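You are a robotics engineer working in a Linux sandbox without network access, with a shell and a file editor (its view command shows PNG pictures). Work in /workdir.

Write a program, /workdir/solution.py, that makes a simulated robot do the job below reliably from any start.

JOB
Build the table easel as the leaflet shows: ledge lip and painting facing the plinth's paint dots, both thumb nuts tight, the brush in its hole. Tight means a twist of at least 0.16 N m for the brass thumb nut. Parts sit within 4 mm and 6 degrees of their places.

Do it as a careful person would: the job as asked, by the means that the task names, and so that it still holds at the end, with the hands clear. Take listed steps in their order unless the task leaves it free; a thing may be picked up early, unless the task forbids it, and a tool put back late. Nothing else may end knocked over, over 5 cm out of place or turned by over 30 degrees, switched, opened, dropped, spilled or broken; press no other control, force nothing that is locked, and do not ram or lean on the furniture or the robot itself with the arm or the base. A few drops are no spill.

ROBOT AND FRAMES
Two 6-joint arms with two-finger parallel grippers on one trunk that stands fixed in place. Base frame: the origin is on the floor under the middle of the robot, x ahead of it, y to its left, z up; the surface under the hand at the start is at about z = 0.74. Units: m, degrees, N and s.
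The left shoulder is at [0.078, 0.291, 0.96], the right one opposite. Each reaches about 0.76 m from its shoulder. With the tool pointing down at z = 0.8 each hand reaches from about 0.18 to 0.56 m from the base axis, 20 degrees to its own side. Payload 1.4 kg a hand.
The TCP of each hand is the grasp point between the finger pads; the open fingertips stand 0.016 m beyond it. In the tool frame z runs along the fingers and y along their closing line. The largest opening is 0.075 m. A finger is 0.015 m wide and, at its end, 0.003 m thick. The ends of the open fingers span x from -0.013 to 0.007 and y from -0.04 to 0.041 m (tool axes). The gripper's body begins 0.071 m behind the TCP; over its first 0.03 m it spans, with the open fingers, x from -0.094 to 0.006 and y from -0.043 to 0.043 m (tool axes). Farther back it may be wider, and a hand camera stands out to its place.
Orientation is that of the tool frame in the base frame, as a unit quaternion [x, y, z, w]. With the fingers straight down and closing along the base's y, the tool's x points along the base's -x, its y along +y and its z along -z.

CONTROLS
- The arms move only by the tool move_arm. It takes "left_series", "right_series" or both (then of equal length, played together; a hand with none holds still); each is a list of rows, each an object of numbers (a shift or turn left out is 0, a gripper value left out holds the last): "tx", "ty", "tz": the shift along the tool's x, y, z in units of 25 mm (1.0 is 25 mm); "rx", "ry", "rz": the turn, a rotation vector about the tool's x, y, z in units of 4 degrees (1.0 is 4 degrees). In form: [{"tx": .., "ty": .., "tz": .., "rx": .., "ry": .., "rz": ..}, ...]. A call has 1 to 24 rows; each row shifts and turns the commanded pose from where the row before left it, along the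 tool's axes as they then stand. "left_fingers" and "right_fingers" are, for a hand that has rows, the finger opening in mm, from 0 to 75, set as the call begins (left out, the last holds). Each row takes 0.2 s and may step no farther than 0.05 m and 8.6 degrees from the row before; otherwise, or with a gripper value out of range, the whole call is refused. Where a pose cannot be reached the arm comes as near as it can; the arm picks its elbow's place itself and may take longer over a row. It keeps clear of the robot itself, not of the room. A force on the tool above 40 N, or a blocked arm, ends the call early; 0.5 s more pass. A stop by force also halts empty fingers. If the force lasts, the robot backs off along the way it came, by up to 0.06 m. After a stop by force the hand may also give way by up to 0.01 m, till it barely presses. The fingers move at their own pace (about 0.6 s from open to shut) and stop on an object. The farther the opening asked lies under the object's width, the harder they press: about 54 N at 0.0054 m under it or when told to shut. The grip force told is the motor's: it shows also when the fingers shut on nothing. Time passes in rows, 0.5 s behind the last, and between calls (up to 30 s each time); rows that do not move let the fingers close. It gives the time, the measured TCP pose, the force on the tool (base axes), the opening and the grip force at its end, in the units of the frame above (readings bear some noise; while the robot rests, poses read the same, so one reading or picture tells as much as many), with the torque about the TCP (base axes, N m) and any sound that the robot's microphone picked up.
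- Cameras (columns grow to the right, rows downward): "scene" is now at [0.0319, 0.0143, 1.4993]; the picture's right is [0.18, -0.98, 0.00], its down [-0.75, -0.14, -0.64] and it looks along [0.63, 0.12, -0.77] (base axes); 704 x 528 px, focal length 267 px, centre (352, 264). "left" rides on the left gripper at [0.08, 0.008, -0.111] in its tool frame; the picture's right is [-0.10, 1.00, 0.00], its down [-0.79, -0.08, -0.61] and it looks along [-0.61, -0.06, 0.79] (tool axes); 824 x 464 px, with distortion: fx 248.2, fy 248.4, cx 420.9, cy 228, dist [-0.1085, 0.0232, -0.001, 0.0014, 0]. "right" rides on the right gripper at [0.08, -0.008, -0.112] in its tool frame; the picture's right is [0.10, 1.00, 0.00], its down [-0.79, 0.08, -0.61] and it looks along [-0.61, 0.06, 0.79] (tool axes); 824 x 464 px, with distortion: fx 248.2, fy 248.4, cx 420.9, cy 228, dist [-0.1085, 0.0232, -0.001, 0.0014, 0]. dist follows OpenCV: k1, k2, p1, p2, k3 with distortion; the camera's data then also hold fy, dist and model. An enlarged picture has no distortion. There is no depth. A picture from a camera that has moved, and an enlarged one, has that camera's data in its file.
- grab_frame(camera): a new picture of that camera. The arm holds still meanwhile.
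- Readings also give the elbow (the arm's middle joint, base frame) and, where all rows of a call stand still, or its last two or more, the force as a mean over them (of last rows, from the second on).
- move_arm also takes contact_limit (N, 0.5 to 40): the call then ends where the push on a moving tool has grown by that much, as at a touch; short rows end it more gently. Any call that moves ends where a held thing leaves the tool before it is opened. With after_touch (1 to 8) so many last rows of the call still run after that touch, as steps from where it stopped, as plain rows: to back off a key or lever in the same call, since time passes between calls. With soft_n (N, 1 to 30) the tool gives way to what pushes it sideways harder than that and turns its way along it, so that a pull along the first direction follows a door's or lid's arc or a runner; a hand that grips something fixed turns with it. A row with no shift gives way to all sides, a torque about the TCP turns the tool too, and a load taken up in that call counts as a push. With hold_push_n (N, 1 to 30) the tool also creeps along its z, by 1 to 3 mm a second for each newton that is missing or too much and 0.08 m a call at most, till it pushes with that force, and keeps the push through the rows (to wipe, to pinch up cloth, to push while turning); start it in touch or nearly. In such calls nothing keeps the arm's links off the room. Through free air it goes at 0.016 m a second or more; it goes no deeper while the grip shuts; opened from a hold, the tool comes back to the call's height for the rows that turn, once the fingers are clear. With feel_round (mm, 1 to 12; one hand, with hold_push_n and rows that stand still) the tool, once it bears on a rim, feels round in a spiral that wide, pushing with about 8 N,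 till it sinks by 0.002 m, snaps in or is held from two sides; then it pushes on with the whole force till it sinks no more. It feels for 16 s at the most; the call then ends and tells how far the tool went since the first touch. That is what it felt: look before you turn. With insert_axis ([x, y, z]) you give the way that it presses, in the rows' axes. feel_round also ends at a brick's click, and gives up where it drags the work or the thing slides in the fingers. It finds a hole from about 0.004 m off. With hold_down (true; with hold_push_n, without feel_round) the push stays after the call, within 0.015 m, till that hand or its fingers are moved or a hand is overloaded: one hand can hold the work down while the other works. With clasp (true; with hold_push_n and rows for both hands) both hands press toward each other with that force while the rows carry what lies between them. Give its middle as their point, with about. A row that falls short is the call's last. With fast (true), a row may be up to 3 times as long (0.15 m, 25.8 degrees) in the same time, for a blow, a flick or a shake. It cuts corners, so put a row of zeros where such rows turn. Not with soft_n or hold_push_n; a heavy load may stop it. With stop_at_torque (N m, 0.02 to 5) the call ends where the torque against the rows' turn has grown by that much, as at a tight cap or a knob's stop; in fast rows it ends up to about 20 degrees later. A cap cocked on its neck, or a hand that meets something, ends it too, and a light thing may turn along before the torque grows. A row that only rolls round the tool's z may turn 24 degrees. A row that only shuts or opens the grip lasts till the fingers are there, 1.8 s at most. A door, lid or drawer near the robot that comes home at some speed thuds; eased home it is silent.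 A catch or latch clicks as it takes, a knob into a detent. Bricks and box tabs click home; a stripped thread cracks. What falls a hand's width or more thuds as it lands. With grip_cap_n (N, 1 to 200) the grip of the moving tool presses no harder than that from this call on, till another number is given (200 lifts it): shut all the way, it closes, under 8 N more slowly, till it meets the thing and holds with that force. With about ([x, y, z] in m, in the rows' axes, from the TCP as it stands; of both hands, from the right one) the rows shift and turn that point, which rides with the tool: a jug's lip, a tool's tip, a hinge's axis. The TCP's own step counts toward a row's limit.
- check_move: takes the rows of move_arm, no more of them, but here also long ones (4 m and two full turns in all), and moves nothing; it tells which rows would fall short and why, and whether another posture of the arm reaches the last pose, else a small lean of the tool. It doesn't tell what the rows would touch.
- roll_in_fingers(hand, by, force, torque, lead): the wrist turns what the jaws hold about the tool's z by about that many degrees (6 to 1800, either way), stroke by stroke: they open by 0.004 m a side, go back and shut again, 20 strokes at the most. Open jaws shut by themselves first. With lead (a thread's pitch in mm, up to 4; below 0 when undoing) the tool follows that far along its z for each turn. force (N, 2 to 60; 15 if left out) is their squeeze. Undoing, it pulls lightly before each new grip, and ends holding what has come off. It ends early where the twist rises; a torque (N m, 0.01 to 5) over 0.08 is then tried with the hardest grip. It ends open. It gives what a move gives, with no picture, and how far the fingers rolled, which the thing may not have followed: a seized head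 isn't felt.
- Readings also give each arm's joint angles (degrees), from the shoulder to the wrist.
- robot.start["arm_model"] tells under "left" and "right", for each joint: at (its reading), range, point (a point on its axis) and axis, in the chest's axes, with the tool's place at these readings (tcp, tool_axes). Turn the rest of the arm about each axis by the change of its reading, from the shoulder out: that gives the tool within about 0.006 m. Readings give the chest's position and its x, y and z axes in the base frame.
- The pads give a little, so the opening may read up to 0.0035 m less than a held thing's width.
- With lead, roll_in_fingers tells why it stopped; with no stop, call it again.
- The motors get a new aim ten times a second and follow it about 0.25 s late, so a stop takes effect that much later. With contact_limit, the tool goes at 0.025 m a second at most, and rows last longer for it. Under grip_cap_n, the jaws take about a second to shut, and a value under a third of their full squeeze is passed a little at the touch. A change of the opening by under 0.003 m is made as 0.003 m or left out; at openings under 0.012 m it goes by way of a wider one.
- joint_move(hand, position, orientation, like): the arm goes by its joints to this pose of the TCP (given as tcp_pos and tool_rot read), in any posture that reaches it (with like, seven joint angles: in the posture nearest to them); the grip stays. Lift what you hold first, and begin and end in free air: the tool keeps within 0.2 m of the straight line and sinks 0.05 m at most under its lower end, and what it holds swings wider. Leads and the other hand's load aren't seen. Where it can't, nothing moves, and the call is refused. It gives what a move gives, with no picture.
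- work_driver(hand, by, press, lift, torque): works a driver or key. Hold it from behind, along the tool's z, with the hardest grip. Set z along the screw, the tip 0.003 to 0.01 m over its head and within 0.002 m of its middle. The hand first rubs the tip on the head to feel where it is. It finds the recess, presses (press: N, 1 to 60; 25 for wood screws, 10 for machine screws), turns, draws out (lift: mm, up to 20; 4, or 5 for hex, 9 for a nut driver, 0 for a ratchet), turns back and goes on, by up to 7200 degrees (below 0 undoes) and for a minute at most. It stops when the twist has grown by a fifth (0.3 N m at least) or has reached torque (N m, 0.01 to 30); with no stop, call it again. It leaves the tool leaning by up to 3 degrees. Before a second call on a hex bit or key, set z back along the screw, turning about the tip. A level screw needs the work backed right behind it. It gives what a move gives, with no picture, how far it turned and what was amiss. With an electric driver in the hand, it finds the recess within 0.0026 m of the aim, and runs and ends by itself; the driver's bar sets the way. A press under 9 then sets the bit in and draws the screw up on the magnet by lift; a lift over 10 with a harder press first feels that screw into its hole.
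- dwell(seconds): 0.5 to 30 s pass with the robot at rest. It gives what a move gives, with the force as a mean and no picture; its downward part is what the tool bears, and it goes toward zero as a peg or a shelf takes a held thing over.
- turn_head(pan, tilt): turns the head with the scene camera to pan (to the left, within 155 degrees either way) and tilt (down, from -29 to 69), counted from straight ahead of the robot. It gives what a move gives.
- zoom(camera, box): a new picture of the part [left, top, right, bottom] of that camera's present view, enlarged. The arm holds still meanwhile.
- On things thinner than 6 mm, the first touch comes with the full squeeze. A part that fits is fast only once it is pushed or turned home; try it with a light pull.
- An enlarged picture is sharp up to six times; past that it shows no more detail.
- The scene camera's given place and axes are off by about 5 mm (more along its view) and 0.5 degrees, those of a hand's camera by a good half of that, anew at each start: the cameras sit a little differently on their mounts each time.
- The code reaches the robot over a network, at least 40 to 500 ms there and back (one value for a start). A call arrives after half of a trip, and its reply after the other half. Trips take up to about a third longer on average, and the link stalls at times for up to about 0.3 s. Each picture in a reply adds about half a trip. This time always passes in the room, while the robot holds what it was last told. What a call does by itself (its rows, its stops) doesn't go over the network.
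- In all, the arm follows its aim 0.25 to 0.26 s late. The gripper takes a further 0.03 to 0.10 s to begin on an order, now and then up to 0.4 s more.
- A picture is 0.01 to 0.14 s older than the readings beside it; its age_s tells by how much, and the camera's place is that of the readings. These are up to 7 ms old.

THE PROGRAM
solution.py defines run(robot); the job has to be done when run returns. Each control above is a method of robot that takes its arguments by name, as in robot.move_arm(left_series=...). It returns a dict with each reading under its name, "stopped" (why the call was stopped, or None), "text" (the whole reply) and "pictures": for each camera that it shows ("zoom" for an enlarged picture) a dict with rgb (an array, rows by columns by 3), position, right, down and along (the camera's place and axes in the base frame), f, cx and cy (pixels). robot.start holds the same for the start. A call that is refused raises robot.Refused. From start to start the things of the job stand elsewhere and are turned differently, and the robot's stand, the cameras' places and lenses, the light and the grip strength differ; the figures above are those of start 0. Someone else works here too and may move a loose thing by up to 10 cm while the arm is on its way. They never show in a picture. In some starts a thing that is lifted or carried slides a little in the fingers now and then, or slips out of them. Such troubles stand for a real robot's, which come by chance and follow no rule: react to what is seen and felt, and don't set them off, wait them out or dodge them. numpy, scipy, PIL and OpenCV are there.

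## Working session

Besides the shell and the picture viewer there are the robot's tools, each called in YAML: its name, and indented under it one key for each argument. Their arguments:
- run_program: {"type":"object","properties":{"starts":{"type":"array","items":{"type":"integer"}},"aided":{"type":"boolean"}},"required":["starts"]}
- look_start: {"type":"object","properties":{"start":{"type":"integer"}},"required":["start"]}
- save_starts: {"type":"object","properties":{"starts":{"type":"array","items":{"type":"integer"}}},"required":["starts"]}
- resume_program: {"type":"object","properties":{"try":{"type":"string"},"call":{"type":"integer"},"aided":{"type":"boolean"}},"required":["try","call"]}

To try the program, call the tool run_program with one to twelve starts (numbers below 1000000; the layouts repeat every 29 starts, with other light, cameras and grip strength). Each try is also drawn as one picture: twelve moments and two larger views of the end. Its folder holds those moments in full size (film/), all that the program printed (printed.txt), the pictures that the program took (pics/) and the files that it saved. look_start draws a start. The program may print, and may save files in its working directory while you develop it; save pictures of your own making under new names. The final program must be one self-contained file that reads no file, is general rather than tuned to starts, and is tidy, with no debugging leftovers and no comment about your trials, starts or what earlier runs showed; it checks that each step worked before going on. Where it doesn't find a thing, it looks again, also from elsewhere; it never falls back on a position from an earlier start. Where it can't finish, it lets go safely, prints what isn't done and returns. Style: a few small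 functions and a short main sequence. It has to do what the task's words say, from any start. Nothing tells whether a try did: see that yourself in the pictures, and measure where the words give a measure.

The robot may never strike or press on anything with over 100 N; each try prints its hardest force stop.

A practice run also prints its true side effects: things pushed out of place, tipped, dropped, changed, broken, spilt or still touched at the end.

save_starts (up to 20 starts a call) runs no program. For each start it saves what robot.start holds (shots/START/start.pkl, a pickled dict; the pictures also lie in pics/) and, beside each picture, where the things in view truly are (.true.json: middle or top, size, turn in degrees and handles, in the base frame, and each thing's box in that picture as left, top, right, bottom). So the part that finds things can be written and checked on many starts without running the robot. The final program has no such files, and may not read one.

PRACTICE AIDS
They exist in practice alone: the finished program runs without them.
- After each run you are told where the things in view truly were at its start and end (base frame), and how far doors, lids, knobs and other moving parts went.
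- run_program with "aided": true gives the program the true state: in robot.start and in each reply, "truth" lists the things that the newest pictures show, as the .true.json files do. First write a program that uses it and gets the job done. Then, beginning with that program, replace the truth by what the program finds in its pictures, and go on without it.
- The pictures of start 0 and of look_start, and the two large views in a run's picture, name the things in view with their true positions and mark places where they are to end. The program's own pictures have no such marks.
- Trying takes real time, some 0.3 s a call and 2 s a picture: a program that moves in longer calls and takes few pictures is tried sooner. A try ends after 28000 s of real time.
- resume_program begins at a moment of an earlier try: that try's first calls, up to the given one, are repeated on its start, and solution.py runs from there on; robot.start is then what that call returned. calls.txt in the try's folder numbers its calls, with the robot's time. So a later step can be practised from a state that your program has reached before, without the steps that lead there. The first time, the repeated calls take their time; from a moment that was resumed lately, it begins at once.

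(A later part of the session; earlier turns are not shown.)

```bash
cd /workdir; cat src/d_world.py src/e_arm.py
```

```text
# ---------------------------------------------------------------- what is where

class Belief:
    """The small errors of every pose and calibration, estimated together as in a Kalman filter."""

    def __init__(self):
        self.x, self.P, self.table_front = np.zeros(0), np.zeros((0, 0)), 100.0

    def claim(self, count):
        self.x, self.P = np.pad(self.x, (0, count)), np.pad(self.P, (0, count))
        return np.arange(len(self.x) - count, len(self.x))

    def fade(self, slots, keep, covariance):
        self.x[slots] *= keep
        self.P[slots] *= keep
        self.P[:, slots] *= keep
        self.P[np.ix_(slots, slots)] += covariance

    def predict(self, camera, thing):
        """The thing's pose in the camera, and how it depends on the errors."""
        states = self.x + np.eye(len(self.x) + 1, len(self.x), -1) * 1e-3
        poses = inv(camera.pose(states)) @ thing.pose(states)
        return poses[0], untwist(inv(poses[0]) @ poses[1:]).T / 1e-3

    def update(self, camera, thing, seen, noise, fixed):
        """Takes in a sighting, unless it is too unlikely. The fixed errors stay as they are."""
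        start = self.x.copy()
        for _ in range(3):
            expected, H = self.predict(camera, thing)
            surprise = untwist(inv(expected) @ seen) + H @ (self.x - start)
            weight = inv(H @ self.P @ H.T + noise)
            gain = self.P @ H.T @ weight
            gain[fixed] = 0
            self.x = start + gain @ surprise
        if surprise @ weight @ surprise > 45:
            self.x = start
            return False
        rest = np.eye(len(start)) - gain @ H
        self.P = rest @ self.P @ rest.T + gain @ noise @ gain.T
        return True


belief = Belief()


def spread(sigma, axes=UP):
    """The covariance of a twist in the given axes, from its deviations along their parent's axes."""
    back = np.kron(np.eye(2), axes[:3, :3].T)
    return back * np.square(sigma) @ back.T


class Thing:
    """A part or a camera. It stands on the table or rides on a parent: an arm or the plinth."""

    def __init__(self, kind):
        self.kind, self.shape, self.slots = kind, SHAPES.get(kind), belief.claim(6)
        self.base, self.parent, self.seat, self.known = shift(450, 100, TABLE), None, None, False

    def own(self, state=None):
        return self.base @ twist((belief.x if state is None else state)[..., self.slots])

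    def pose(self, state=None):
        return self.parent.pose(state) @ self.own(state) if self.parent else self.own(state)

    def put(self, T, sigma, parent=None):
        self.parent, self.base, self.known = parent, inv(parent.pose()) @ T if parent else T, True
        belief.fade(self.slots, 0, spread(sigma, self.base))
        return self

    def lose(self):
        self.put(self.pose(), np.zeros(6))
        self.known, self.seat = False, None

    def loosen(self, sigma):
        belief.fade(self.slots, 1, spread(sigma, self.base))


def sight_test(view, camera, shape, bodies):
    """A test of whether points of the shape are in the picture and clear of the bodies (shapes with poses)."""
    camera = camera.pose()

    def in_sight(T, points, own=True):
        clear = view.holds(view.pixels(apply(T, points))) & (apply(T, points)[:, 2] > 10)
        for other, place, grow in [(shape, camera @ T, -0.3)] * own + bodies:
            there = inv(place) @ camera
            clear[clear] = ~other.hides(there[:3, 3], apply(there @ T, points[clear]), grow)
        return clear
    return in_sight


def guesses(view, shape, rest, centre, reach, bodies):
    """Likely poses, with scores, of a shape that lies as in rest but anywhere within reach of centre."""
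    to_camera, radius = inv(view.camera.pose()), norm(shape.high - shape.low) / 2
    spots, colours = apply(rest, shape.spots[:, 0]), shape.spot_colours
    upward = np.flatnonzero(shape.spots[:, 1] @ rest[2, :3] > -0.5)
    main, key = np.bincount(colours[upward]).argmax(), colours[upward].min()
    keys = upward[colours[upward] == key]
    keys = keys[spots[keys, 2] > np.sort(spots[keys, 2])[-6:][0] - 1]
    grid = np.stack(np.meshgrid(*[np.arange(-reach, reach, 2.0) + c for c in centre[:2]], spots[keys, 2].mean()), -1)
    grid = grid[grid[..., 0] > belief.table_front]
    grid = grid[view.sample(view.pixels(apply(to_camera, grid)), key + 2) > 0.3]
    around = view.pixels(apply(to_camera, grid[:, None] + level(circle(0, 0, 12 if key != main else 7, 8), 0)))
    edgy = np.hypot(view.sample(around, 0, 1), view.sample(around, 1, 1)).max(1) > 0.4
    grid = rng.permutation(grid[edgy & (view.sample(around, main + 2).mean(1) > 0.25)])[:3000]
    grid = grid[sight_test(view, view.camera, shape, bodies)(to_camera, grid, False)]
    if not len(grid):
        return []
    count = min(len(grid) * int(radius / 2), 20000)
    poses = (shift(*np.resize(grid, (count, 3)).T[:2]) @ turn('z', rng.uniform(0, 360, count))
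             @ shift(*-spots[rng.choice(keys, count)].T[:2]) @ rest)
    edges = shape.edges[(shape.edges[:, 2:4] @ rest[2, :3]).max(1) > -0.5]
    edges = some(edges[showing(edges, to_camera @ some(poses, 6)).any(0)], 48)
    chosen = np.concatenate([some(upward[colours[upward] == c], 12) for c in set(colours[upward])])
    coarse = np.log2(view.focal[0] / np.median(apply(to_camera, grid)[:, 2]) * min(radius / 6, 6))
    for stage, step in enumerate((9, 4.5, 2, 0)):
        blur = int(np.clip(coarse - 0.6 * stage + 0.5, 0, 5))
        scores = view.colour_score(shape.spots[chosen], colours[chosen], to_camera @ poses, max(blur - 2, 0))
        poses, scores = (a[np.argsort(-scores)[:1500]] for a in (poses, scores))
        scores = 0.5 * scores + view.edge_score(edges, to_camera @ poses, blur) - taken(view, shape, poses, bodies)
        order = np.argsort(-scores)
        cells = np.c_[poses[order, :2, 3] / max(8, radius / 4), poses[order, :2, :2].reshape(-1, 4) * 2].round()
        best = order[np.sort(np.unique(cells, axis=0, return_index=True)[1])[:20 - 5 * stage]]
        if not step:
            return list(zip(scores[best], poses[best]))
        poses = np.repeat(poses[best], 60, 0)
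        jitter = rng.normal(0, step, (len(poses), 4)) * [1, 1, 0.5, min(60 / radius, 2)] * rng.random((len(poses), 1))
        poses[:, :3, :3] = (turn('z', jitter[:, 3]) @ poses)[:, :3, :3]
        poses[:, :3, 3] += jitter[:, :3]


def taken(view, shape, poses, bodies):
    """Whether what the picture shows at each pose belongs to a part that is known already."""
    eye, filled = view.camera.pose()[:3, 3], np.zeros(len(poses), bool)
    for other, T, _ in bodies:
        near = norm(poses[:, :3, 3] - T[:3, 3], axis=1) < norm(other.high) + 40
        if other in PART_SHAPES and near.any():
            points = apply(poses[near], 0.7 * some(shape.edges, 9)[:, 0]).reshape(-1, 3)
            points += 30 * (points - eye) / norm(points - eye, axis=1, keepdims=True)
            covered = other.hides(apply(inv(T), eye[None])[0], apply(inv(T), points), 1)
            filled[near] |= covered.reshape(-1, 9).mean(1) > 0.7
    return filled


def sighting(view, thing, T, covariance, bodies):
    """Fits the thing near T, a pose in the camera. Gives a score from 0 to 1, the pose and its noise."""
    shape, in_sight = thing.shape, sight_test(view, view.camera, thing.shape, bodies)
    seen, noise, score = fit(view, shape, T, covariance, in_sight)
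    shown = in_sight(seen, shape.spots[:, 0]) & facing(shape.spots[:, 0], shape.spots[:, 1], seen)
    if shown.sum() > 3:
        score = 0.75 * score + 0.25 * view.colour_score(shape.spots[shown], shape.spot_colours[shown], seen)
    size = norm(shape.high - shape.low)
    ray = np.r_[inv(seen)[:3, 3], 0, 0, 0] * (0.002 + 0.1 / size)
    return score, seen, noise + np.outer(ray, ray) + spread([0.1] * 3 + [0.03 + 12 / size] * 3)


def heading_of(T, rest):
    """By how much the rest is turned about the vertical to match T."""
    if lean(rest) % 180 < 1:
        return yaw(T @ inv(rest))
    return np.degrees(np.arctan2(T[1, 2], T[0, 2]) - np.arctan2(rest[1, 2], rest[0, 2]))


def grounded(shape, T, eye, bodies):
    """The pose T, moved along the line of sight till the shape rests on the table or on what stands there."""
    below = [(other, P) for other, P, _ in bodies if other in SHAPES.values()]
    if shape is SHAPES['plinth'] or not any(other in BOARDS for other, _ in below):
        return T
    low, high = np.sort(apply(T, shape.corners)[:, 2])[[0, -1]]
    levels = TABLE + np.arange(0, 9 if high - low > 80 else 47, 2)
    poses = shift(*np.outer(T[:3, 3] - eye, (levels - low) / (T[2, 3] - eye[2]))) @ T
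    middle, half = (shape.high + shape.low) / 2, (shape.high - shape.low) / 2
    soles = apply(poses, middle + (some(shape.points, 150) - middle) * np.maximum(1 - 9 / half, 0))
    soles[..., 2] = levels[:, None] + 1
    free = np.all([other.distance(apply(inv(P), soles)).min(1) > 0 for other, P in below], 0)
    return poses[free.argmax() if free.any() else -1]


def search(thing, views, centre, reach, bodies, enough=0.55):
    """Looks for the thing within reach of centre, and puts it where it matches best. Gives the score."""
    def laid(T, view, rest):
        T = shift(*T[:3, 3]) @ turn('z', heading_of(T, rest)) @ shift(*-rest[:3, 3]) @ rest
        eye = view.camera.pose()[:3, 3]
        return grounded(shape, shift(*(T[:3, 3] - eye) * (rest[2, 3] - T[2, 3]) / (T[2, 3] - eye[2])) @ T, eye, bodies)

    def match(T, view, rest):
        camera, T = view.camera.pose(), laid(T, view, rest)
        depth = 0.012 * np.r_[(inv(T) @ camera)[:3, 3], 0, 0, 0]
        doubt = spread([4, 4, 4, tip, tip, 3], T) + np.outer(depth, depth)
        score, seen, noise = sighting(view, thing, inv(camera) @ T, doubt, bodies)
        edges = shape.edges[showing(shape.edges, seen)]
        shown = sight_test(view, view.camera, shape, bodies)(seen, edges[:, 0], False).mean()
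        whole = view.holds(view.pixels(apply(seen, edges[:, 0]))).all()
        score *= min(1, 0.6 + 0.6 * shown) * (0.8 + 0.2 * whole) * ~taken(view, shape, camera @ seen[None], bodies)[0]
        return score, camera @ seen, view, rest, noise

    shape, (drop, tip) = thing.shape, WOBBLE.get(thing.kind, (5, 5))
    rests = [shift(z=TABLE + height) @ way for way, height in RESTS[thing.kind]]
    found = [(*guess, view, rest) for view in views for rest in rests
             for guess in guesses(view, shape, rest, centre, reach, bodies)]
    matches = [match(*guess[1:]) for guess in sorted(found, key=lambda guess: -guess[0])[:4 + 2 * len(rests)]]
    if not matches:
        return 0
    _, T, view, rest, _ = max(matches, key=lambda m: m[0])
    matches += [match(T @ twin, view, rest) for twin in TWINS.get(thing.kind, [])]
    score, T, view, rest, noise = max(matches, key=lambda m: m[0])
    if score > enough:
        spin = 0 if thing.kind in ROUND and lean(rest) < 1 else 10
        thing.put(laid(T, view, rest), [30, 30, drop, tip, tip, spin])
        belief.update(view.camera, thing, inv(view.camera.pose()) @ T, noise, view.camera.slots)
    return score


ON_SIDE = turn('x', 90)
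RESTS = {'plinth': [(UP, 26)], 'canvas': [(UP, 58)], 'brush': [(ON_SIDE, 8), (UP, 75.5)], 'ledge': [(UP, 24)],
         'clamp bar': [(UP, 24)], 'rail': [(UP, 21)], 'upright': [(ON_SIDE, 24)], 'spacer': [(UP, 16), (ON_SIDE, 19)],
         'nut': [(UP, 10), (turn('x', 50), 14)]}
WOBBLE = {'plinth': (0.01, 0.01), 'canvas': (1, 1), 'brush': (2, 1), 'spacer': (4, 10), 'nut': (4, 12), 'upright': (2, 0.7)}
TWINS = {'upright': [shift(z=-26) @ turn('y', 180), UP], 'ledge': [turn('z', 180), shift(-21) @ turn('z', 180)]}
ROUND, BOARDS = ('nut', 'brush'), [SHAPES['bar board'], SHAPES['upright board']]
SUPPORTS = BOARDS + [SHAPES['room'], SHAPES['plinth']]
PART_SHAPES = [SHAPES[kind] for kind in RESTS if kind != 'plinth']


# ---------------------------------------------------------------- arms

LIMITS = np.array([[-148, -88, 2, -88, 2, -118], [173, 118, 175, 88, 178, 118]], float)
UPPER_ARM, FOREARM, WRIST, HAND = 264.0, np.array([-60.0, 0, 245]), 74.0, np.array([44, 0, 166.4])
STIFFNESS = np.array([80, 80, 80, 10, 10, 10]) * 1000 * np.radians(1) ** 2
LAG = np.array([0.35, 0.65, 0.6, 0.6, 0.3, 0.35])  # how far friction holds a moving joint behind its aim
ROW_UNITS = np.array([25] * 3 + [4] * 3)
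WRIST_SHIFT = np.array([[4.2, 0, -0.77], [0, 2.9, 0], [0, -0.77, 0]])  # what the arm makes up for a degree's wrist error


def frames(side, q):
    """Upper arm, forearm, wrist and tool at joint angles q, seen from the shoulder."""
    upper = turn('z', side * q[..., 0]) @ shift(20) @ turn('y', q[..., 1])
    fore = upper @ shift(z=UPPER_ARM) @ turn('y', q[..., 2])
    wrist = fore @ shift(*FOREARM) @ turn('y', q[..., 3])
    hand = wrist @ shift(z=WRIST) @ turn('x', side * (q[..., 4] - 90)) @ turn('z', side * q[..., 5])
    return [upper, fore, wrist, hand @ shift(*HAND)]


def joint_angles(side, T):
    """The joint angles for tool poses T, seen from the shoulder. Out of reach, the elbow's angle is too small."""
    x, y, z = np.moveaxis(T[..., :3, 3] - T[..., :3, :3] @ HAND, -1, 0)
    azimuth, fore, bend = np.arctan2(y, x), norm(FOREARM), np.arctan2(-FOREARM[0], FOREARM[2])
    M = turn('z', -np.degrees(azimuth)) @ T
    pitch = np.arctan2(M[..., 0, 2], M[..., 2, 2]) % (2 * np.pi)
    r, z = np.hypot(x, y) - 20 - WRIST * np.sin(pitch), z - WRIST * np.cos(pitch)
    stretch = (r * r + z * z - UPPER_ARM ** 2 - fore ** 2) / (2 * UPPER_ARM * fore)
    elbow = np.arccos(np.clip(stretch, -1, 1))
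    shoulder = np.arctan2(r, z) - np.arctan2(fore * np.sin(elbow), UPPER_ARM + fore * np.cos(elbow))
    swing, roll = -np.arcsin(np.clip(M[..., 1, 2], -1, 1)), np.arctan2(M[..., 1, 0], M[..., 1, 1])
    return np.degrees(np.stack([side * azimuth, shoulder, elbow + bend, pitch - shoulder - elbow - bend,
                                side * swing + np.pi / 2, side * roll], -1))


def margin(q):
    """How many degrees the joints keep from their ends, and the arm from being stretched out or folded up."""
    elbow = np.minimum(q[..., 2] - 28, 158 - q[..., 2] - 0.45 * q[..., 3])
    return np.minimum(np.minimum(q - LIMITS[0], LIMITS[1] - q).min(-1), elbow)


def weight_on_joints(q):
    upper, fore, hand = np.moveaxis(np.sin(np.radians(np.cumsum(q[..., 1:4], -1) - [0, 14, 0])), -1, 0)
    wrist = hand * (0.08 + 0.065 * np.sin(np.radians(q[..., 4])))
    return np.stack([0 * wrist, wrist + 0.45 * fore + 0.87 * upper, wrist + 0.45 * fore, wrist, 0 * wrist, 0 * wrist], -1)


def joint_response(side, q):
    """How many degrees the joints turn for each mm that the tool is shifted, damped near the stretched arm."""
    upper, fore, wrist, tool = frames(side, q)
    hinges = np.stack([upper * 0 + UP, upper, fore, wrist] + [tool @ shift(*-HAND)] * 2, -3)
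    axes = np.stack([side * hinges[..., 0, :3, 2], upper[..., :3, 1], fore[..., :3, 1], wrist[..., :3, 1],
                     side * wrist[..., :3, 0], side * tool[..., :3, 2]], -2)
    moves = np.concatenate([np.cross(axes, tool[..., None, :3, 3] - hinges[..., :3, 3]) / 1000, axes], -1)
    return np.degrees(np.linalg.solve(moves @ np.swapaxes(moves, -1, -2) + 0.018 ** 2 * np.eye(6), moves[..., :3])) / 1000


def camera_pose(picture):
    axes = np.transpose([picture['right'], picture['down'], picture['along']])
    return pose(np.multiply(picture['position'], 1000), Rotation.from_matrix(axes))


class Arm:
    """An arm whose true pose differs from its readings by errors that the belief learns."""

    def __init__(self, robot, name):
        self.robot, self.name, self.side = robot, name, 1 if name == 'right' else -1
        self.shoulder, self.slots = shift(60, -300 * self.side, 960), belief.claim(24)
        self.reply, self.held, self.opening, self.droop = robot.start, None, 75, np.zeros(6)
        self.aim = self.reading()
        self.q = joint_angles(self.side, self.aim)
        self.mount = inv(self.shoulder @ self.aim) @ camera_pose(robot.start['pictures'][name])
        self.camera = Thing(name)
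        self.forget()

    def forget(self):
        shoulder, joints, sag, offset, passing = [2] * 3 + [0.6] * 3, [0.4] * 3 + [4, 2, 2.5], [0.7] * 3, [2] * 3, [0.12] * 6
        belief.fade(self.slots, 0, np.diag(np.square(shoulder + joints + sag + offset + passing)))
        self.camera.put(self.pose() @ self.mount, [2.5, 2.5, 4, 0.3, 0.3, 0.3], self)

    def reading(self):
        place, quaternion = self.reply[self.name + '_tcp_pos'], self.reply[self.name + '_tool_rot']
        return inv(self.shoulder) @ pose(np.multiply(place, 1000), Rotation.from_quat(quaternion))

    def width(self):
        return self.reply[self.name + '_width'] * 1000

    def torque(self):
        """The twist about the vertical with which the tool is held back when it turns clockwise."""
        return self.reply[self.name + '_moment'][2]

    def _errors(self, q, state=None):
        """The shoulder's true pose, the errors of the joints, and the shift of the tool that is part of them."""
        e = (belief.x if state is None else state)[..., self.slots]
        sag = weight_on_joints(q) * e[..., [12, 12, 13, 14, 14, 14]]
        offset = e[..., 9:12] @ WRIST_SHIFT * [1, self.side, 1] + e[..., 15:18]
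        bent = (joint_response(self.side, q) @ offset[..., None])[..., 0]
        return self.shoulder @ twist(e[..., :6]), e[..., 6:12] + e[..., 18:] + sag + bent, offset

    def links(self, q, state=None):
        shoulder, offsets, _ = self._errors(q, state)
        return [shoulder @ T for T in frames(self.side, q + offsets)]

    def pose(self, state=None):
        return self.links(self.q, state)[-1]

    def solve(self, T):
        """The joint readings at which the tool truly stands at T, and their margin."""
        shoulder, _, offset = self._errors(self.q)
        wanted, back = np.reshape(inv(shoulder) @ T, (-1, 4, 4)), shift(*-offset)
        plain = joint_angles(self.side, back @ wanted)
        q = plain - belief.x[self.slots[6:12]]
        room, left = margin(q), np.flatnonzero(margin(q) > -12)
        for _ in range(8):
            true = q[left] + self._errors(q[left])[1]
            got = frames(self.side, true)[-1]
            miss = norm((got - wanted[left])[:, :3] * [100, 100, 100, 1], axis=(1, 2))
            room[left] = np.minimum(np.minimum(margin(q[left]), margin(true)), 30 - 20 * miss)
            q[left] += np.clip(plain[left] - joint_angles(self.side, back @ got), -8, 8)
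            left = left[(miss > 0.3) & (margin(q[left]) > -8)]
            if not len(left):
                break
        return q.reshape(T.shape[:-2] + (6,)), room.reshape(T.shape[:-2])

    def bodies(self, q, opening=None):
        """The arm's shapes with their poses at joint readings q, without what it holds."""
        opening = self.opening if opening is None else opening
        return list(zip(LINKS + [hand_shape(round(opening))], self.links(q)))

    def note(self, q):
        keep = np.exp(-norm(q - self.q) / 40)
        belief.fade(self.slots[18:], keep, np.eye(6) * 0.12 ** 2 * (1 - keep ** 2))
        self.q = q

    def call(self, aim, rows, **options):
        self.reply = self.robot.move_arm(**{self.name + '_series': rows}, **options)
        self.note(np.array(self.reply[self.name + '_joint angles'])[[0, 1, 3, 4, 5, 6]])
        stop = self.reply['stopped']
        if not stop and norm((self.reading() - aim)[:3, 3]) > 15:
            stop = next((f'is {key[key.index("out of reach"):]}' for key in self.reply if 'out of reach' in key), None)
        self.aim, self.droop = (self.reading(), np.zeros(6)) if stop else (aim, self.droop)
        if stop and 'torque grew' not in stop:
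            raise (Trouble if self.reply['stopped'] else NoWay)(f'the {self.name} arm {stop}')

    def bends(self, path):
        """How many degrees the joints' errors change from step to step. They follow at about one degree a row."""
        return abs(np.diff(self._errors(path)[1], axis=0)).max(1)

    def send(self, path, **options):
        """Aims the joints at each entry of path in turn."""
        aims, tools = [self.aim], frames(self.side, path)[-1]
        tools[:, :3, :3] = twist(self.droop)[:3, :3] @ tools[:, :3, :3]
        for aim, bend in zip(shift(*self.droop[:3]) @ tools, self.bends(np.vstack([self.q, path]))):
            move = untwist(inv(aims[-1]) @ aim)
            aims.extend(between(aims[-1], aim, int(max(norm(move[:3]) / 48, norm(move[3:]) / 8.3, bend)) + 1))
        for part in np.array_split(aims[1:], (len(aims) + 22) // 24):
            reached, rows = self.aim, []
            for aim in part:
                row = (untwist(inv(reached) @ aim) / ROW_UNITS).round(2)
                reached = reached @ twist(row * ROW_UNITS)
                rows.append(dict(zip(('tx', 'ty', 'tz', 'rx', 'ry', 'rz'), row.tolist())))
            self.call(reached, rows, **options)
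            if self.reply['stopped']:
                break

    def trace(self, path, force=(0, 0, 0), tip=UP, **options):
        """Goes through the joint angles, aiming ahead by the friction and by the force that the tip is to exert."""
        tips = (frames(self.side, path[:, None] + np.eye(7, 6, -1) * 0.01)[-1] @ tip)[..., :3, 3]
        give = ((tips[:, 1:] - tips[:, :1]) / 0.01 * np.reshape(force, (-1, 1, 3))).sum(-1) / STIFFNESS
        aims = path + give + LAG * np.tanh(np.diff(np.vstack([self.q, path]), axis=0) / 0.08)
        self.send(np.vstack([aims, aims[-1]]), **options)

    def follow(self, corners, step=36, **options):
        """Goes by straight lines in the joints, at most step mm a row, easing in and out."""
        corners = np.vstack([self.q, corners])
        fine = np.vstack([np.linspace(a, b, 200 // len(corners) + 2) for a, b in zip(corners, corners[1:])])
        tools = frames(self.side, fine)[-1]
        moves = untwist(inv(tools[:-1]) @ tools[1:])
        rows = np.max([norm(moves[:, :3], axis=1) / step, norm(moves[:, 3:], axis=1) / 7, self.bends(fine) / 0.85], 0)
        way = np.r_[0, np.cumsum(rows)]
        pace = np.r_[0.5, np.ones(int(way[-1])), 0.5]
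        marks = np.cumsum(pace) / pace.sum() * way[-1]
        self.trace(np.transpose([np.interp(marks, way, joint) for joint in fine.T]), **options)

    def joints(self, poses):
        q, room = self.solve(poses)
        if room.min() < -2:
            raise Trouble(f'out of reach of the {self.name} arm')
        return q

    def line(self, T, step=15, **options):
        """Goes straight to T."""
        self.follow(self.joints(between(self.pose(), T, 8)), step, **options)

    def travel(self, corners, step):
        """Goes through free air, and learns how far the arm comes to rest from its aim."""
        self.follow(corners, step)
        lack = (frames(self.side, corners[-1])[-1] - self.reading())[:3, 3]
        self.droop = np.r_[self.droop[:3] + 0.4 * lack, 0, 0, 0]

    def settle(self, T, within=0.9, weights=(1, 1, 0.3), tip=UP):
        """Comes down on T afresh till friction leaves the tip, a pose in the tool, close to its place."""
        def miss():
            return norm(((self.pose() - T) @ tip)[:3, 3] * weights)

        before, most = self.droop, np.repeat([7, 1.5], 3)
        for _ in range(5):
            if miss() < within:
                break
            self.trace(self.joints(shift(z=np.array([5.0, 10, 8, 5, 2, 0])) @ T))
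            got = self.pose()
            lack = np.r_[(T - got)[:3, 3], untwist(T @ inv(got))[3:]]
            self.droop = np.clip(self.droop + 0.6 * lack, before - most, before + most)
            if norm(lack[:3]) > 14 or norm(lack[3:]) > 2.2:
                break
        if miss() > within + 4:  # something is in the way
            self.droop = before

    def relax(self):
        """Stops pushing on whatever the tool touches."""
        self.trace(self.q[None])

    def fingers(self, opening, force=200.0):
        self.call(self.aim, [{}], grip_cap_n=force, **{self.name + '_fingers': float(opening)})
        self.opening = max(opening, self.width())

    def grips(self, width):
        return abs(self.width() - width) < 4
```

```bash
cd /workdir; cat src/f_plan.py src/g_bench.py
```

```text
# ---------------------------------------------------------------- planning

def clearance(moving, fixed, enough=20.0):
    """For each of a row of placings, how far the moving bodies keep from the fixed ones."""
    def inside(shape, poses, other):
        middle, radius = (shape.low + shape.high) / 2, norm(shape.high - shape.low) / 2
        near = np.flatnonzero((gaps > -3) & (other.distance(apply(poses, middle[None])[:, 0]) < radius + enough))
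        for rows in np.array_split(near, len(near) // 200 + 1):
            points = apply(poses[rows], shape.points)
            close = ((points > other.low - enough) & (points < other.high + enough)).all(-1)
            np.minimum.at(gaps, rows[np.nonzero(close)[0]], other.distance(points[close]))

    gaps = np.full(len(moving[0][1]), enough)
    for other, T in fixed:
        for shape, poses in moving[::-1]:
            if shape is not LINKS[0] or other is SHAPES['room']:
                inside(shape, inv(T) @ poses, other)
                if other.spacing < 20:
                    inside(other, inv(poses) @ T, shape)
    return gaps


def route(arm, goal, fixed):
    """Corners, in joint angles, of a way to goal on which the arm and what it holds keep clear."""
    def gaps(q):
        bodies = arm.bodies(q)
        if arm.held:
            bodies.append((arm.held.shape, bodies[-1][1] @ inv(arm.pose()) @ arm.held.pose()))
        return clearance(bodies, fixed, 30.0)

    def wanted(q):
        return np.minimum(25, np.minimum(*[gap - 1 + 0.6 * abs(q - end).max(1) for gap, end in zip(at_ends, ends)]))

    def vias(end, other):
        """The end itself, and free places above it, nearer the robot, and round about."""
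        raised, room = arm.solve(shift(*box((0, -70), [0], (25, 60, 110, 170, 240)).T) @ arm.links(end)[-1])
        swung = rng.normal([0, -0.5, -0.2, 0.3, 0, 0], [0.3, 0.4, 0.5, 0.5, 0.3, 0.3], (24, 6))
        swung = end + np.linspace(5, 60, 24)[:, None] * swung + rng.uniform(0, 0.4, (24, 1)) * (other - end)
        q = np.vstack([raised[room > 3], np.clip(swung, LIMITS[0] + [8, 45, 45, 5, 12, 5], LIMITS[1] - 10)])
        return [tuple(joints) for joints in [end, *q[(gaps(q) > wanted(q)) & (margin(q) > 0)]]]

    @functools.cache
    def lack(a, b):
        q = np.linspace(a, b, int(abs(np.subtract(a, b)).max() / 2.5) + 2)
        return max(0, (wanted(q) - gaps(q)).max())

    ends, best = np.array([arm.q, goal]), (14, None)
    at_ends = gaps(ends)
    ways = [(tuple(arm.q), a, b, tuple(goal)) for a, b in itertools.product(vias(*ends), vias(*ends[::-1]))]
    ways.sort(key=lambda way: norm(np.diff(way, axis=0) * [1, 1, 1, 0.7, 0.6, 0.25], axis=1).sum())
    for way in ways:
        legs = (way[:2], way[2:], way[1:3])
        if all(lack(*leg) < best[0] for leg in legs):
            best = max(lack(*leg) for leg in legs), way
        if best[0] < 0.5 or lack.cache_info().currsize > 250:
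            break
    if best[1] is None:
        raise NoWay(f'no free way for the {arm.name} arm')
    return np.array(best[1][1:])


class Grasps:
    """The ways to hold a part: tool poses in its frame, with a cost each. Fingers that are set askew turn the part."""

    def __init__(self, kind, width, points, headings, tilts, skews=(0,), shies=(8,)):
        self.width, self.opening = width, min(75, width + 20)
        rows = list(itertools.product(enumerate(points), headings, tilts, shies))
        held = np.array([shift(*p) @ pointing(heading, tilt)[0] @ shift(z=-shy) for (_, p), heading, tilt, shy in rows])
        cost = np.array([0.3 * rank + abs(tilt) / 90 + (shy - shies[0]) / 3 for (rank, _), _, tilt, shy in rows])
        fits = clearance([(hand_shape(self.opening), held)], [(SHAPES[kind], UP)]) > 4
        self.held, self.skew = np.tile(held[fits], (len(skews), 1, 1)), np.repeat(skews, fits.sum())
        self.taken, self.cost = self.held.copy(), np.tile(cost[fits], len(skews)) + abs(self.skew) / 6
        self.taken[:, :3, :3] = (turn('z', self.skew) @ self.held)[:, :3, :3]
        if kind == 'spacer':  # either end may count as its top
            steep = lean(self.held) < 140
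            self.taken = np.vstack([self.taken, turn('x', 180) @ self.taken[steep]])
            self.held, self.skew, self.cost = (np.concatenate([a, a[steep]]) for a in (self.held, self.skew, self.cost))
        lying = RESTS[kind][0][0]
        lowest = apply(lying @ self.held, hand_shape(width).corners)[..., 2].min(1)
        self.undercut = np.maximum(0, apply(lying, SHAPES[kind].corners)[:, 2].min() - lowest)


ALL_ROUND, SQUARE, ALONG = range(0, 360, 15), range(0, 360, 90), (-90, 90)
OFFSETS = (0, 15, -15, 30, -30)
GRASPS = {
    'upright': Grasps('upright', 16, [(0, 0, z) for z in (20, 35, 0, -20)], SQUARE, range(40, 101, 5), shies=(4, 11)),
    'spacer': Grasps('spacer', 30, [(0, 0, 1), (0, 0, 5)], SQUARE, range(-70, 81, 5), (0, 15, -15, 30, -30)),
    'ledge': Grasps('ledge', 54, [(-10.6, y, 2) for y in OFFSETS], ALONG, range(-40, 51, 5)),
    'clamp bar': Grasps('clamp bar', 32, [(0, y, 1) for y in OFFSETS], ALONG, range(-40, 51, 5), shies=(8, 11)),
    'rail': Grasps('rail', 24, [(0, y, 1) for y in OFFSETS], ALONG, range(-40, 51, 5), shies=(8, 12.5)),
    'canvas': Grasps('canvas', 12, [(0, y, 30) for y in (0, 20, -20, 40, -40)], ALONG, range(-40, 91, 10),
                     (0, 8, -8, 16, -16, 24, -24)),
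    'nut': Grasps('nut', 28, [(0, 0, 2.5)], ALL_ROUND, range(-70, 71, 7), shies=(10, 13)),
    'brush': Grasps('brush', 12, [(0, 0, 10), (0, 0, -10)], ALL_ROUND, range(20, 91, 10), shies=(4, 11.5)),
}


def backed_off(T, distance=45.0):
    """Tool poses drawn back and up."""
    way = [0, 0, 1] - T[..., :3, 2]
    return shift(*np.moveaxis(distance * way / norm(way, axis=-1, keepdims=True), -1, 0)) @ T


def strain(arm, stages, opening, fixed, wanted=True, spare=0):
    """The cost of standing at a series of stages, each a row of tool poses: infinite where the arm cannot."""
    solved = [arm.solve(T) for T in stages]
    room = np.min([room for _, room in solved], 0)
    cost = np.where((room > 2 + spare) & wanted, np.maximum(0, 12 - room) ** 2 / 60, np.inf)
    for q, _ in solved:
        left = np.isfinite(cost)
        moving = arm.bodies(q[left], opening)
        for body in fixed * bool(left.any()):
            wish = 5.0 if body[0] in SUPPORTS else 11.0
            gaps = clearance(moving, [body], wish)
            cost[left] += np.where(gaps > 0.5 + spare, 1.7 * (1 - gaps / wish) ** 2, np.inf)
    return cost


def pick_costs(arm, kind, T, fixed):
    """For each grasp, the cost of taking up or setting down a part that lies at T."""
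    grasps = GRASPS[kind]
    tools = T @ grasps.taken
    stages = [tools, backed_off(tools), backed_off(tools, 20), shift(z=35) @ tools]
    return grasps.cost + strain(arm, stages, grasps.opening, fixed)


def place_costs(arm, kind, seat, held, fixed, spare=0):
    """For each tool pose in the part, the best way to lower it to its seat: cost, turn and height of letting go."""
    fitting = FITTINGS[kind]
    tools, back = np.unique(products(fitting.turns, held).round(3) + 0, axis=0, return_inverse=True)
    cost, lowest, going = np.zeros(len(tools)), np.full(len(tools), np.inf), np.ones(len(tools), bool)
    for height in np.linspace(fitting.depth + 15, 0, int(fitting.depth / 12) + 3):
        here = strain(arm, [shift(z=height) @ seat @ tools], GRASPS[kind].width + 10, fixed, going, spare)
        going &= np.isfinite(here)
        cost[going], lowest[going] = np.maximum(cost, here)[going], height
    cost = np.where(lowest <= fitting.slide, cost + lowest / 25 + 3 * (lowest > 78), np.inf)
    back = back.reshape(len(fitting.turns), -1)
    best = cost[back].argmin(0)
    chosen = back[best, np.arange(len(held))]
    return cost[chosen], fitting.turns[best], lowest[chosen]


class Fitting:
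    """How a part goes in, at places and a height on the plinth. Above its seat it comes clear of everything at
    depth, and meets the rims of other things at the heights of the mouths.
    It may be left to slide the last part of the way."""

    def __init__(self, places, height, depth, mouths, slide, symmetry):
        self.seats, self.depth, self.mouths, self.slide = [shift(*p, height) for p in places], depth, mouths, slide
        self.turns = turn('z', np.arange(symmetry) * 360 / symmetry)


POSTS, MIDDLE = [(POST_X, POST_Y), (POST_X, -POST_Y)], [(POST_X, 0)]
FITTINGS = {'upright': Fitting(POSTS, 83, 20, {'plinth': 20}, 0, 4), 'spacer': Fitting(POSTS, 12, 186, {'upright': 160}, 110, 4),
            'ledge': Fitting(MIDDLE, 32, 162, {'upright': 136}, 100, 1), 'canvas': Fitting(MIDDLE, 82, 12, {'ledge': 8}, 0, 1),
            'clamp bar': Fitting(MIDDLE, 135, 58, {'upright': 33, 'canvas': 5}, 0, 2),
            'rail': Fitting(MIDDLE, 165, 26, {'upright': 26}, 0, 2), 'nut': Fitting(POSTS, 185, 9, {'rail': 9}, 0, 24),
            'brush': Fitting([BRUSH_HOLE], 47.5, 20, {'plinth': 20}, 0, 24)}


# ---------------------------------------------------------------- looking

PARTS = ['canvas', 'brush', 'clamp bar', 'ledge', 'rail', 'upright', 'upright', 'spacer', 'spacer', 'nut', 'nut']
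PARK = {'left': shift(280, 480, 1120) @ pointing(35, 65)[0], 'right': shift(300, -360, 1120) @ pointing(-10, 65)[0]}
NUDGED = np.array([1.0, 1.0, 0, 0, 0, 0.4])
WHOLE_TABLE = (480, 50)


def flat(T, height):
    return shift(T[0, 3], T[1, 3], height) @ turn('z', yaw(T))


class Bench:
    """The robot, the things before it, and the ways of looking at them."""

    def __init__(self, robot):
        self.robot, self.arms = robot, [Arm(robot, 'left'), Arm(robot, 'right')]
        self.lenses = {name: Lens(picture) for name, picture in robot.start['pictures'].items()}
        self.head = Thing('scene').put(camera_pose(robot.start['pictures']['scene']), [5, 5, 8, 0.5, 0.5, 0.5])
        self.plinth, self.room, self.parts = Thing('plinth'), Thing('room'), [Thing(kind) for kind in PARTS]
        self.things = [self.plinth, Thing('deck').put(UP, np.zeros(6))] + self.parts

    def other(self, arm):
        return self.arms[arm is self.arms[0]]

    def bodies(self, *but):
        """The shapes and poses of all that is known, but for the given things and arms."""
        things = [(t.shape, t.pose()) for t in self.things if t.known and t not in but]
        return things + [body for arm in self.arms if arm not in but for body in arm.bodies(arm.q)]

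    def screens(self, thing):
        """What may hide the thing from a camera, each with a margin."""
        return [(shape, T, 12 if shape in LINKS else 1 if shape in SHAPES.values() else 2.5)
                for shape, T in self.bodies(thing) if shape is not SHAPES['room']]

    def look(self, camera, *things, points=None):
        """A new picture, enlarged to show the things or the points."""
        if things:
            points = np.vstack([apply(thing.pose(), thing.shape.points) for thing in things])
        if points is None:
            picture = self.robot.grab_frame(camera=camera.kind)['pictures'][camera.kind]
        else:
            box = self.lenses[camera.kind].box(apply(inv(camera.pose()), points))
            picture = self.robot.zoom(camera=camera.kind, box=box)['pictures']['zoom']
        arm = camera.parent
        if arm:
            arm.note(joint_angles(arm.side, inv(arm.shoulder) @ camera_pose(picture) @ inv(arm.mount)))
        return View(picture, camera)

    def observe(self, thing, view, enough=0.5, tries=2):
        """Corrects the belief by where the thing shows in the view. Only the plinth calibrates the robot.
        Gives the score of the sighting, or 0."""
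        robot = np.concatenate([self.head.slots] + [np.r_[arm.slots[:18], arm.camera.slots] for arm in self.arms])
        expected, H = belief.predict(view.camera, thing)
        doubt, screens, best = H @ belief.P @ H.T + spread([0.3] * 6), self.screens(thing), (0,)
        for _ in range(tries):
            best = max(best, sighting(view, thing, expected, doubt, screens), key=lambda seen: seen[0])
            if best[0] > enough + 0.25:
                break
        fixed = [] if thing is self.plinth else robot
        return best[0] * (best[0] > enough and belief.update(view.camera, thing, *best[1:], fixed))

    def see(self, thing, camera):
        return self.observe(thing, self.look(camera, thing))

    def go(self, arm, q):
        arm.travel(route(arm, q, self.bodies(arm, arm.held)), 24 if arm.held else 36)

    def park(self, *arms):
        for arm in arms:
            q = arm.solve(PARK[arm.name])[0]
            if abs(q - arm.q).max() > 8:
                self.go(arm, q)

    def tiles(self):
        return [self.look(self.head, points=box((170, 790), (y - 240, y + 240), [TABLE + 20]))
                for y in (-340, -80, 180, 460)]

    def reconsider(self, thing, view, enough):
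        """Searches afresh around the thing's place. Tells whether it matches well enough there in some pose."""
        reach = norm(thing.shape.high - thing.shape.low) / 2 + 20
        return search(thing, [view], thing.pose()[:3, 3], reach, self.screens(thing), enough) > enough

    def find(self, thing, views, middle=WHOLE_TABLE, reach=620):
        """Searches the views for the thing, and makes sure of each likely place by an enlarged picture."""
        screens = self.screens(thing)
        for _ in range(3):
            score = search(thing, views, middle, reach, screens, 0.5)
            if score <= 0.5:
                break
            around = apply(thing.pose(), thing.shape.corners)[:, None] + box((-20, 20), (-20, 20), [0])
            if self.reconsider(thing, self.look(views[0].camera, points=around.reshape(-1, 3)), 0.62) or score > 0.78:
                return True
            screens.append((thing.shape, thing.pose(), 1))
            thing.lose()
        return False

    def lookouts(self, last):
        """Ever more pictures, each with the middle and reach of what it shows: near the last place first."""
        for arm in self.arms:
            if norm(arm.pose()[:3, 3] - last) < 130 and not arm.held:
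                yield [self.look(arm.camera)], last, 130
        self.park(*self.arms)
        yield [self.look(self.head, points=box((-150, 150), (-150, 150), [0]) + [*last[:2], TABLE + 20])], last, 170
        yield self.tiles(), WHOLE_TABLE, 620
        regions = box((360, 600), self.plinth.pose()[1, 3] + np.array([-440, -220, 0, 220, 440]), [TABLE + 18])
        for middle in sorted(regions, key=lambda middle: norm(middle - last)):
            arm = self.arms[int(middle[1] < 0)]
            self.park(self.other(arm))
            if not arm.held and self.watch(arm, middle + box(*[np.linspace(-110, 110, 5)] * 2, [0]), steep=0.95):
                yield [self.look(arm.camera)], middle, 200

    def locate(self, thing):
        """Looks for a thing that is not where it was thought to be."""
        for views, middle, reach in self.lookouts(thing.pose()[:3, 3]):
            if self.find(thing, views, middle, reach):
                return thing
        raise Trouble(f'the {thing.kind} was not found')

    def mind_plinth(self):
        """Checks where the plinth stands, since it is loose on the table."""
        self.plinth.loosen(NUDGED)
        if not self.see(self.plinth, self.head):
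            self.park(*self.arms)
            self.plinth.loosen(6 * NUDGED)
            if not self.see(self.plinth, self.head):
                self.locate(self.plinth)

    def survey(self):
        """Finds the plinth, the parts and what else stands on the table."""
        self.park(*self.arms)
        views = self.tiles()
        if not self.find(self.plinth, views):
            self.locate(self.plinth)
        self.plinth.put(flat(self.plinth.pose(), TABLE + 26), [20, 20, 0, 0, 0, 3])
        self.see(self.plinth, self.head)
        self.things.append(self.room.put(flat(self.plinth.pose(), TABLE), np.zeros(6)))
        belief.table_front = self.plinth.pose()[0, 3] - 235
        whole, (canvas, brush, *others) = self.look(self.head), self.parts
        self.find(canvas, views)
        self.find(brush, views)
        for kind, anchor, sigma in (('bar board', canvas, (4, 4, 2)), ('upright board', brush, (4, 4, 5)),
                                    ('leaflet', self.plinth, (25, 40, 8))):
            if anchor.known:
                T = flat(anchor.pose(), TABLE) @ shift(295 * (kind == 'leaflet'))
                T[:3, :3] = (anchor if anchor is canvas else self.plinth).pose()[:3, :3]
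                self.things.append(Thing(kind).put(flat(T, TABLE), [*sigma[:2], 0, 0, 0, sigma[2]]))
                self.observe(self.things[-1], whole, 0.45, 4)
        for thing in others:
            self.find(thing, views)

    def viewpoints(self, arm, points, bodies):
        """Joint angles from which the hand's camera faces the points, its place there, and the share of them it sees."""
        azimuth, slope, far, roll, up, aside = rng.uniform([0, 105, 170, 0, 14, -25], [360, 170, 420, 360, 28, 25], (5000, 6)).T
        cameras = (shift(*points.mean(0)) @ turn('z', azimuth) @ turn('y', slope) @ shift(z=-far)
                   @ turn('z', roll) @ turn('x', -up) @ turn('y', aside))
        q, room = arm.solve(cameras @ inv(arm.mount))
        usable = np.flatnonzero(room > 8)[:300]
        usable = usable[clearance(arm.bodies(q[usable]), bodies, 50.0) > 45]
        q, cameras, lens = q[usable], cameras[usable], self.lenses[arm.name]
        pixels = lens.pixels(apply(inv(cameras), points))
        seen = lens.holds(pixels, 10) & (pixels[..., 1] < 0.42 * lens.size[1])
        for shape, T in bodies:
            for i, point in enumerate(apply(inv(T), points)):
                seen[:, i] &= ~shape.hides(point, apply(inv(T), cameras[:, :3, 3]), 8 * (shape in LINKS))
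        return q, cameras[:, :3, 3], seen.mean(1)

    def watch(self, arm, points, across=None, coming=(), steep=0.6):
        """Brings the free hand to where it sees the points, if possible across the line of sight of another eye.
        It keeps away from bodies that are still coming."""
        q, eyes, share = self.viewpoints(arm, points, self.bodies(arm) + list(coming))
        rays = eyes - points.mean(0)
        far = norm(rays, axis=1)
        costs = -3 * share / (share.max(initial=0) + 0.01) + far / 500 + abs(q - arm.q).max(1) / 300 + abs(rays[:, 2] / far - steep)
        if across is not None:
            other = across - points.mean(0)
            costs += 1.5 * (rays @ other / far / norm(other)) ** 2
        for joints in q[np.argsort(costs)[:4]]:
            with contextlib.suppress(NoWay):
                self.go(arm, joints)
                return True
        return False

    def calibrate(self, arm):
        """Learns the arm's errors from pictures of the plinth, taken in postures far apart from each other."""
        self.mind_plinth()
        arm.forget()
        arm.fingers(75)
        q, _, share = self.viewpoints(arm, apply(self.plinth.pose(), level(square(0, 0, 50, 85), 3)), self.bodies(arm))
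        q = q[(share >= min(np.median(share), 0.75)) & (q[:, 2] > 60)]
        chosen = list(q[np.argsort(abs(q[:, 5]))[:1]])
        while len(chosen) < min(8, len(q)):
            chosen.append(q[norm((q[:, None] - chosen) * [1, 1, 1, 1, 1, 0.4], axis=-1).min(1).argmax()])
        good = 0
        for joints in sorted(chosen, key=lambda joints: joints[5]):
            with contextlib.suppress(NoWay):
                self.go(arm, joints)
                self.robot.dwell(seconds=3 if good < 2 else 0.5)
                good += self.observe(self.plinth, self.look(arm.camera), 0.55, 10) > 0
        self.park(arm)
        if good < 4 or not self.see(self.plinth, self.head):
            raise Trouble(f'the {arm.name} hand could not be calibrated')
```

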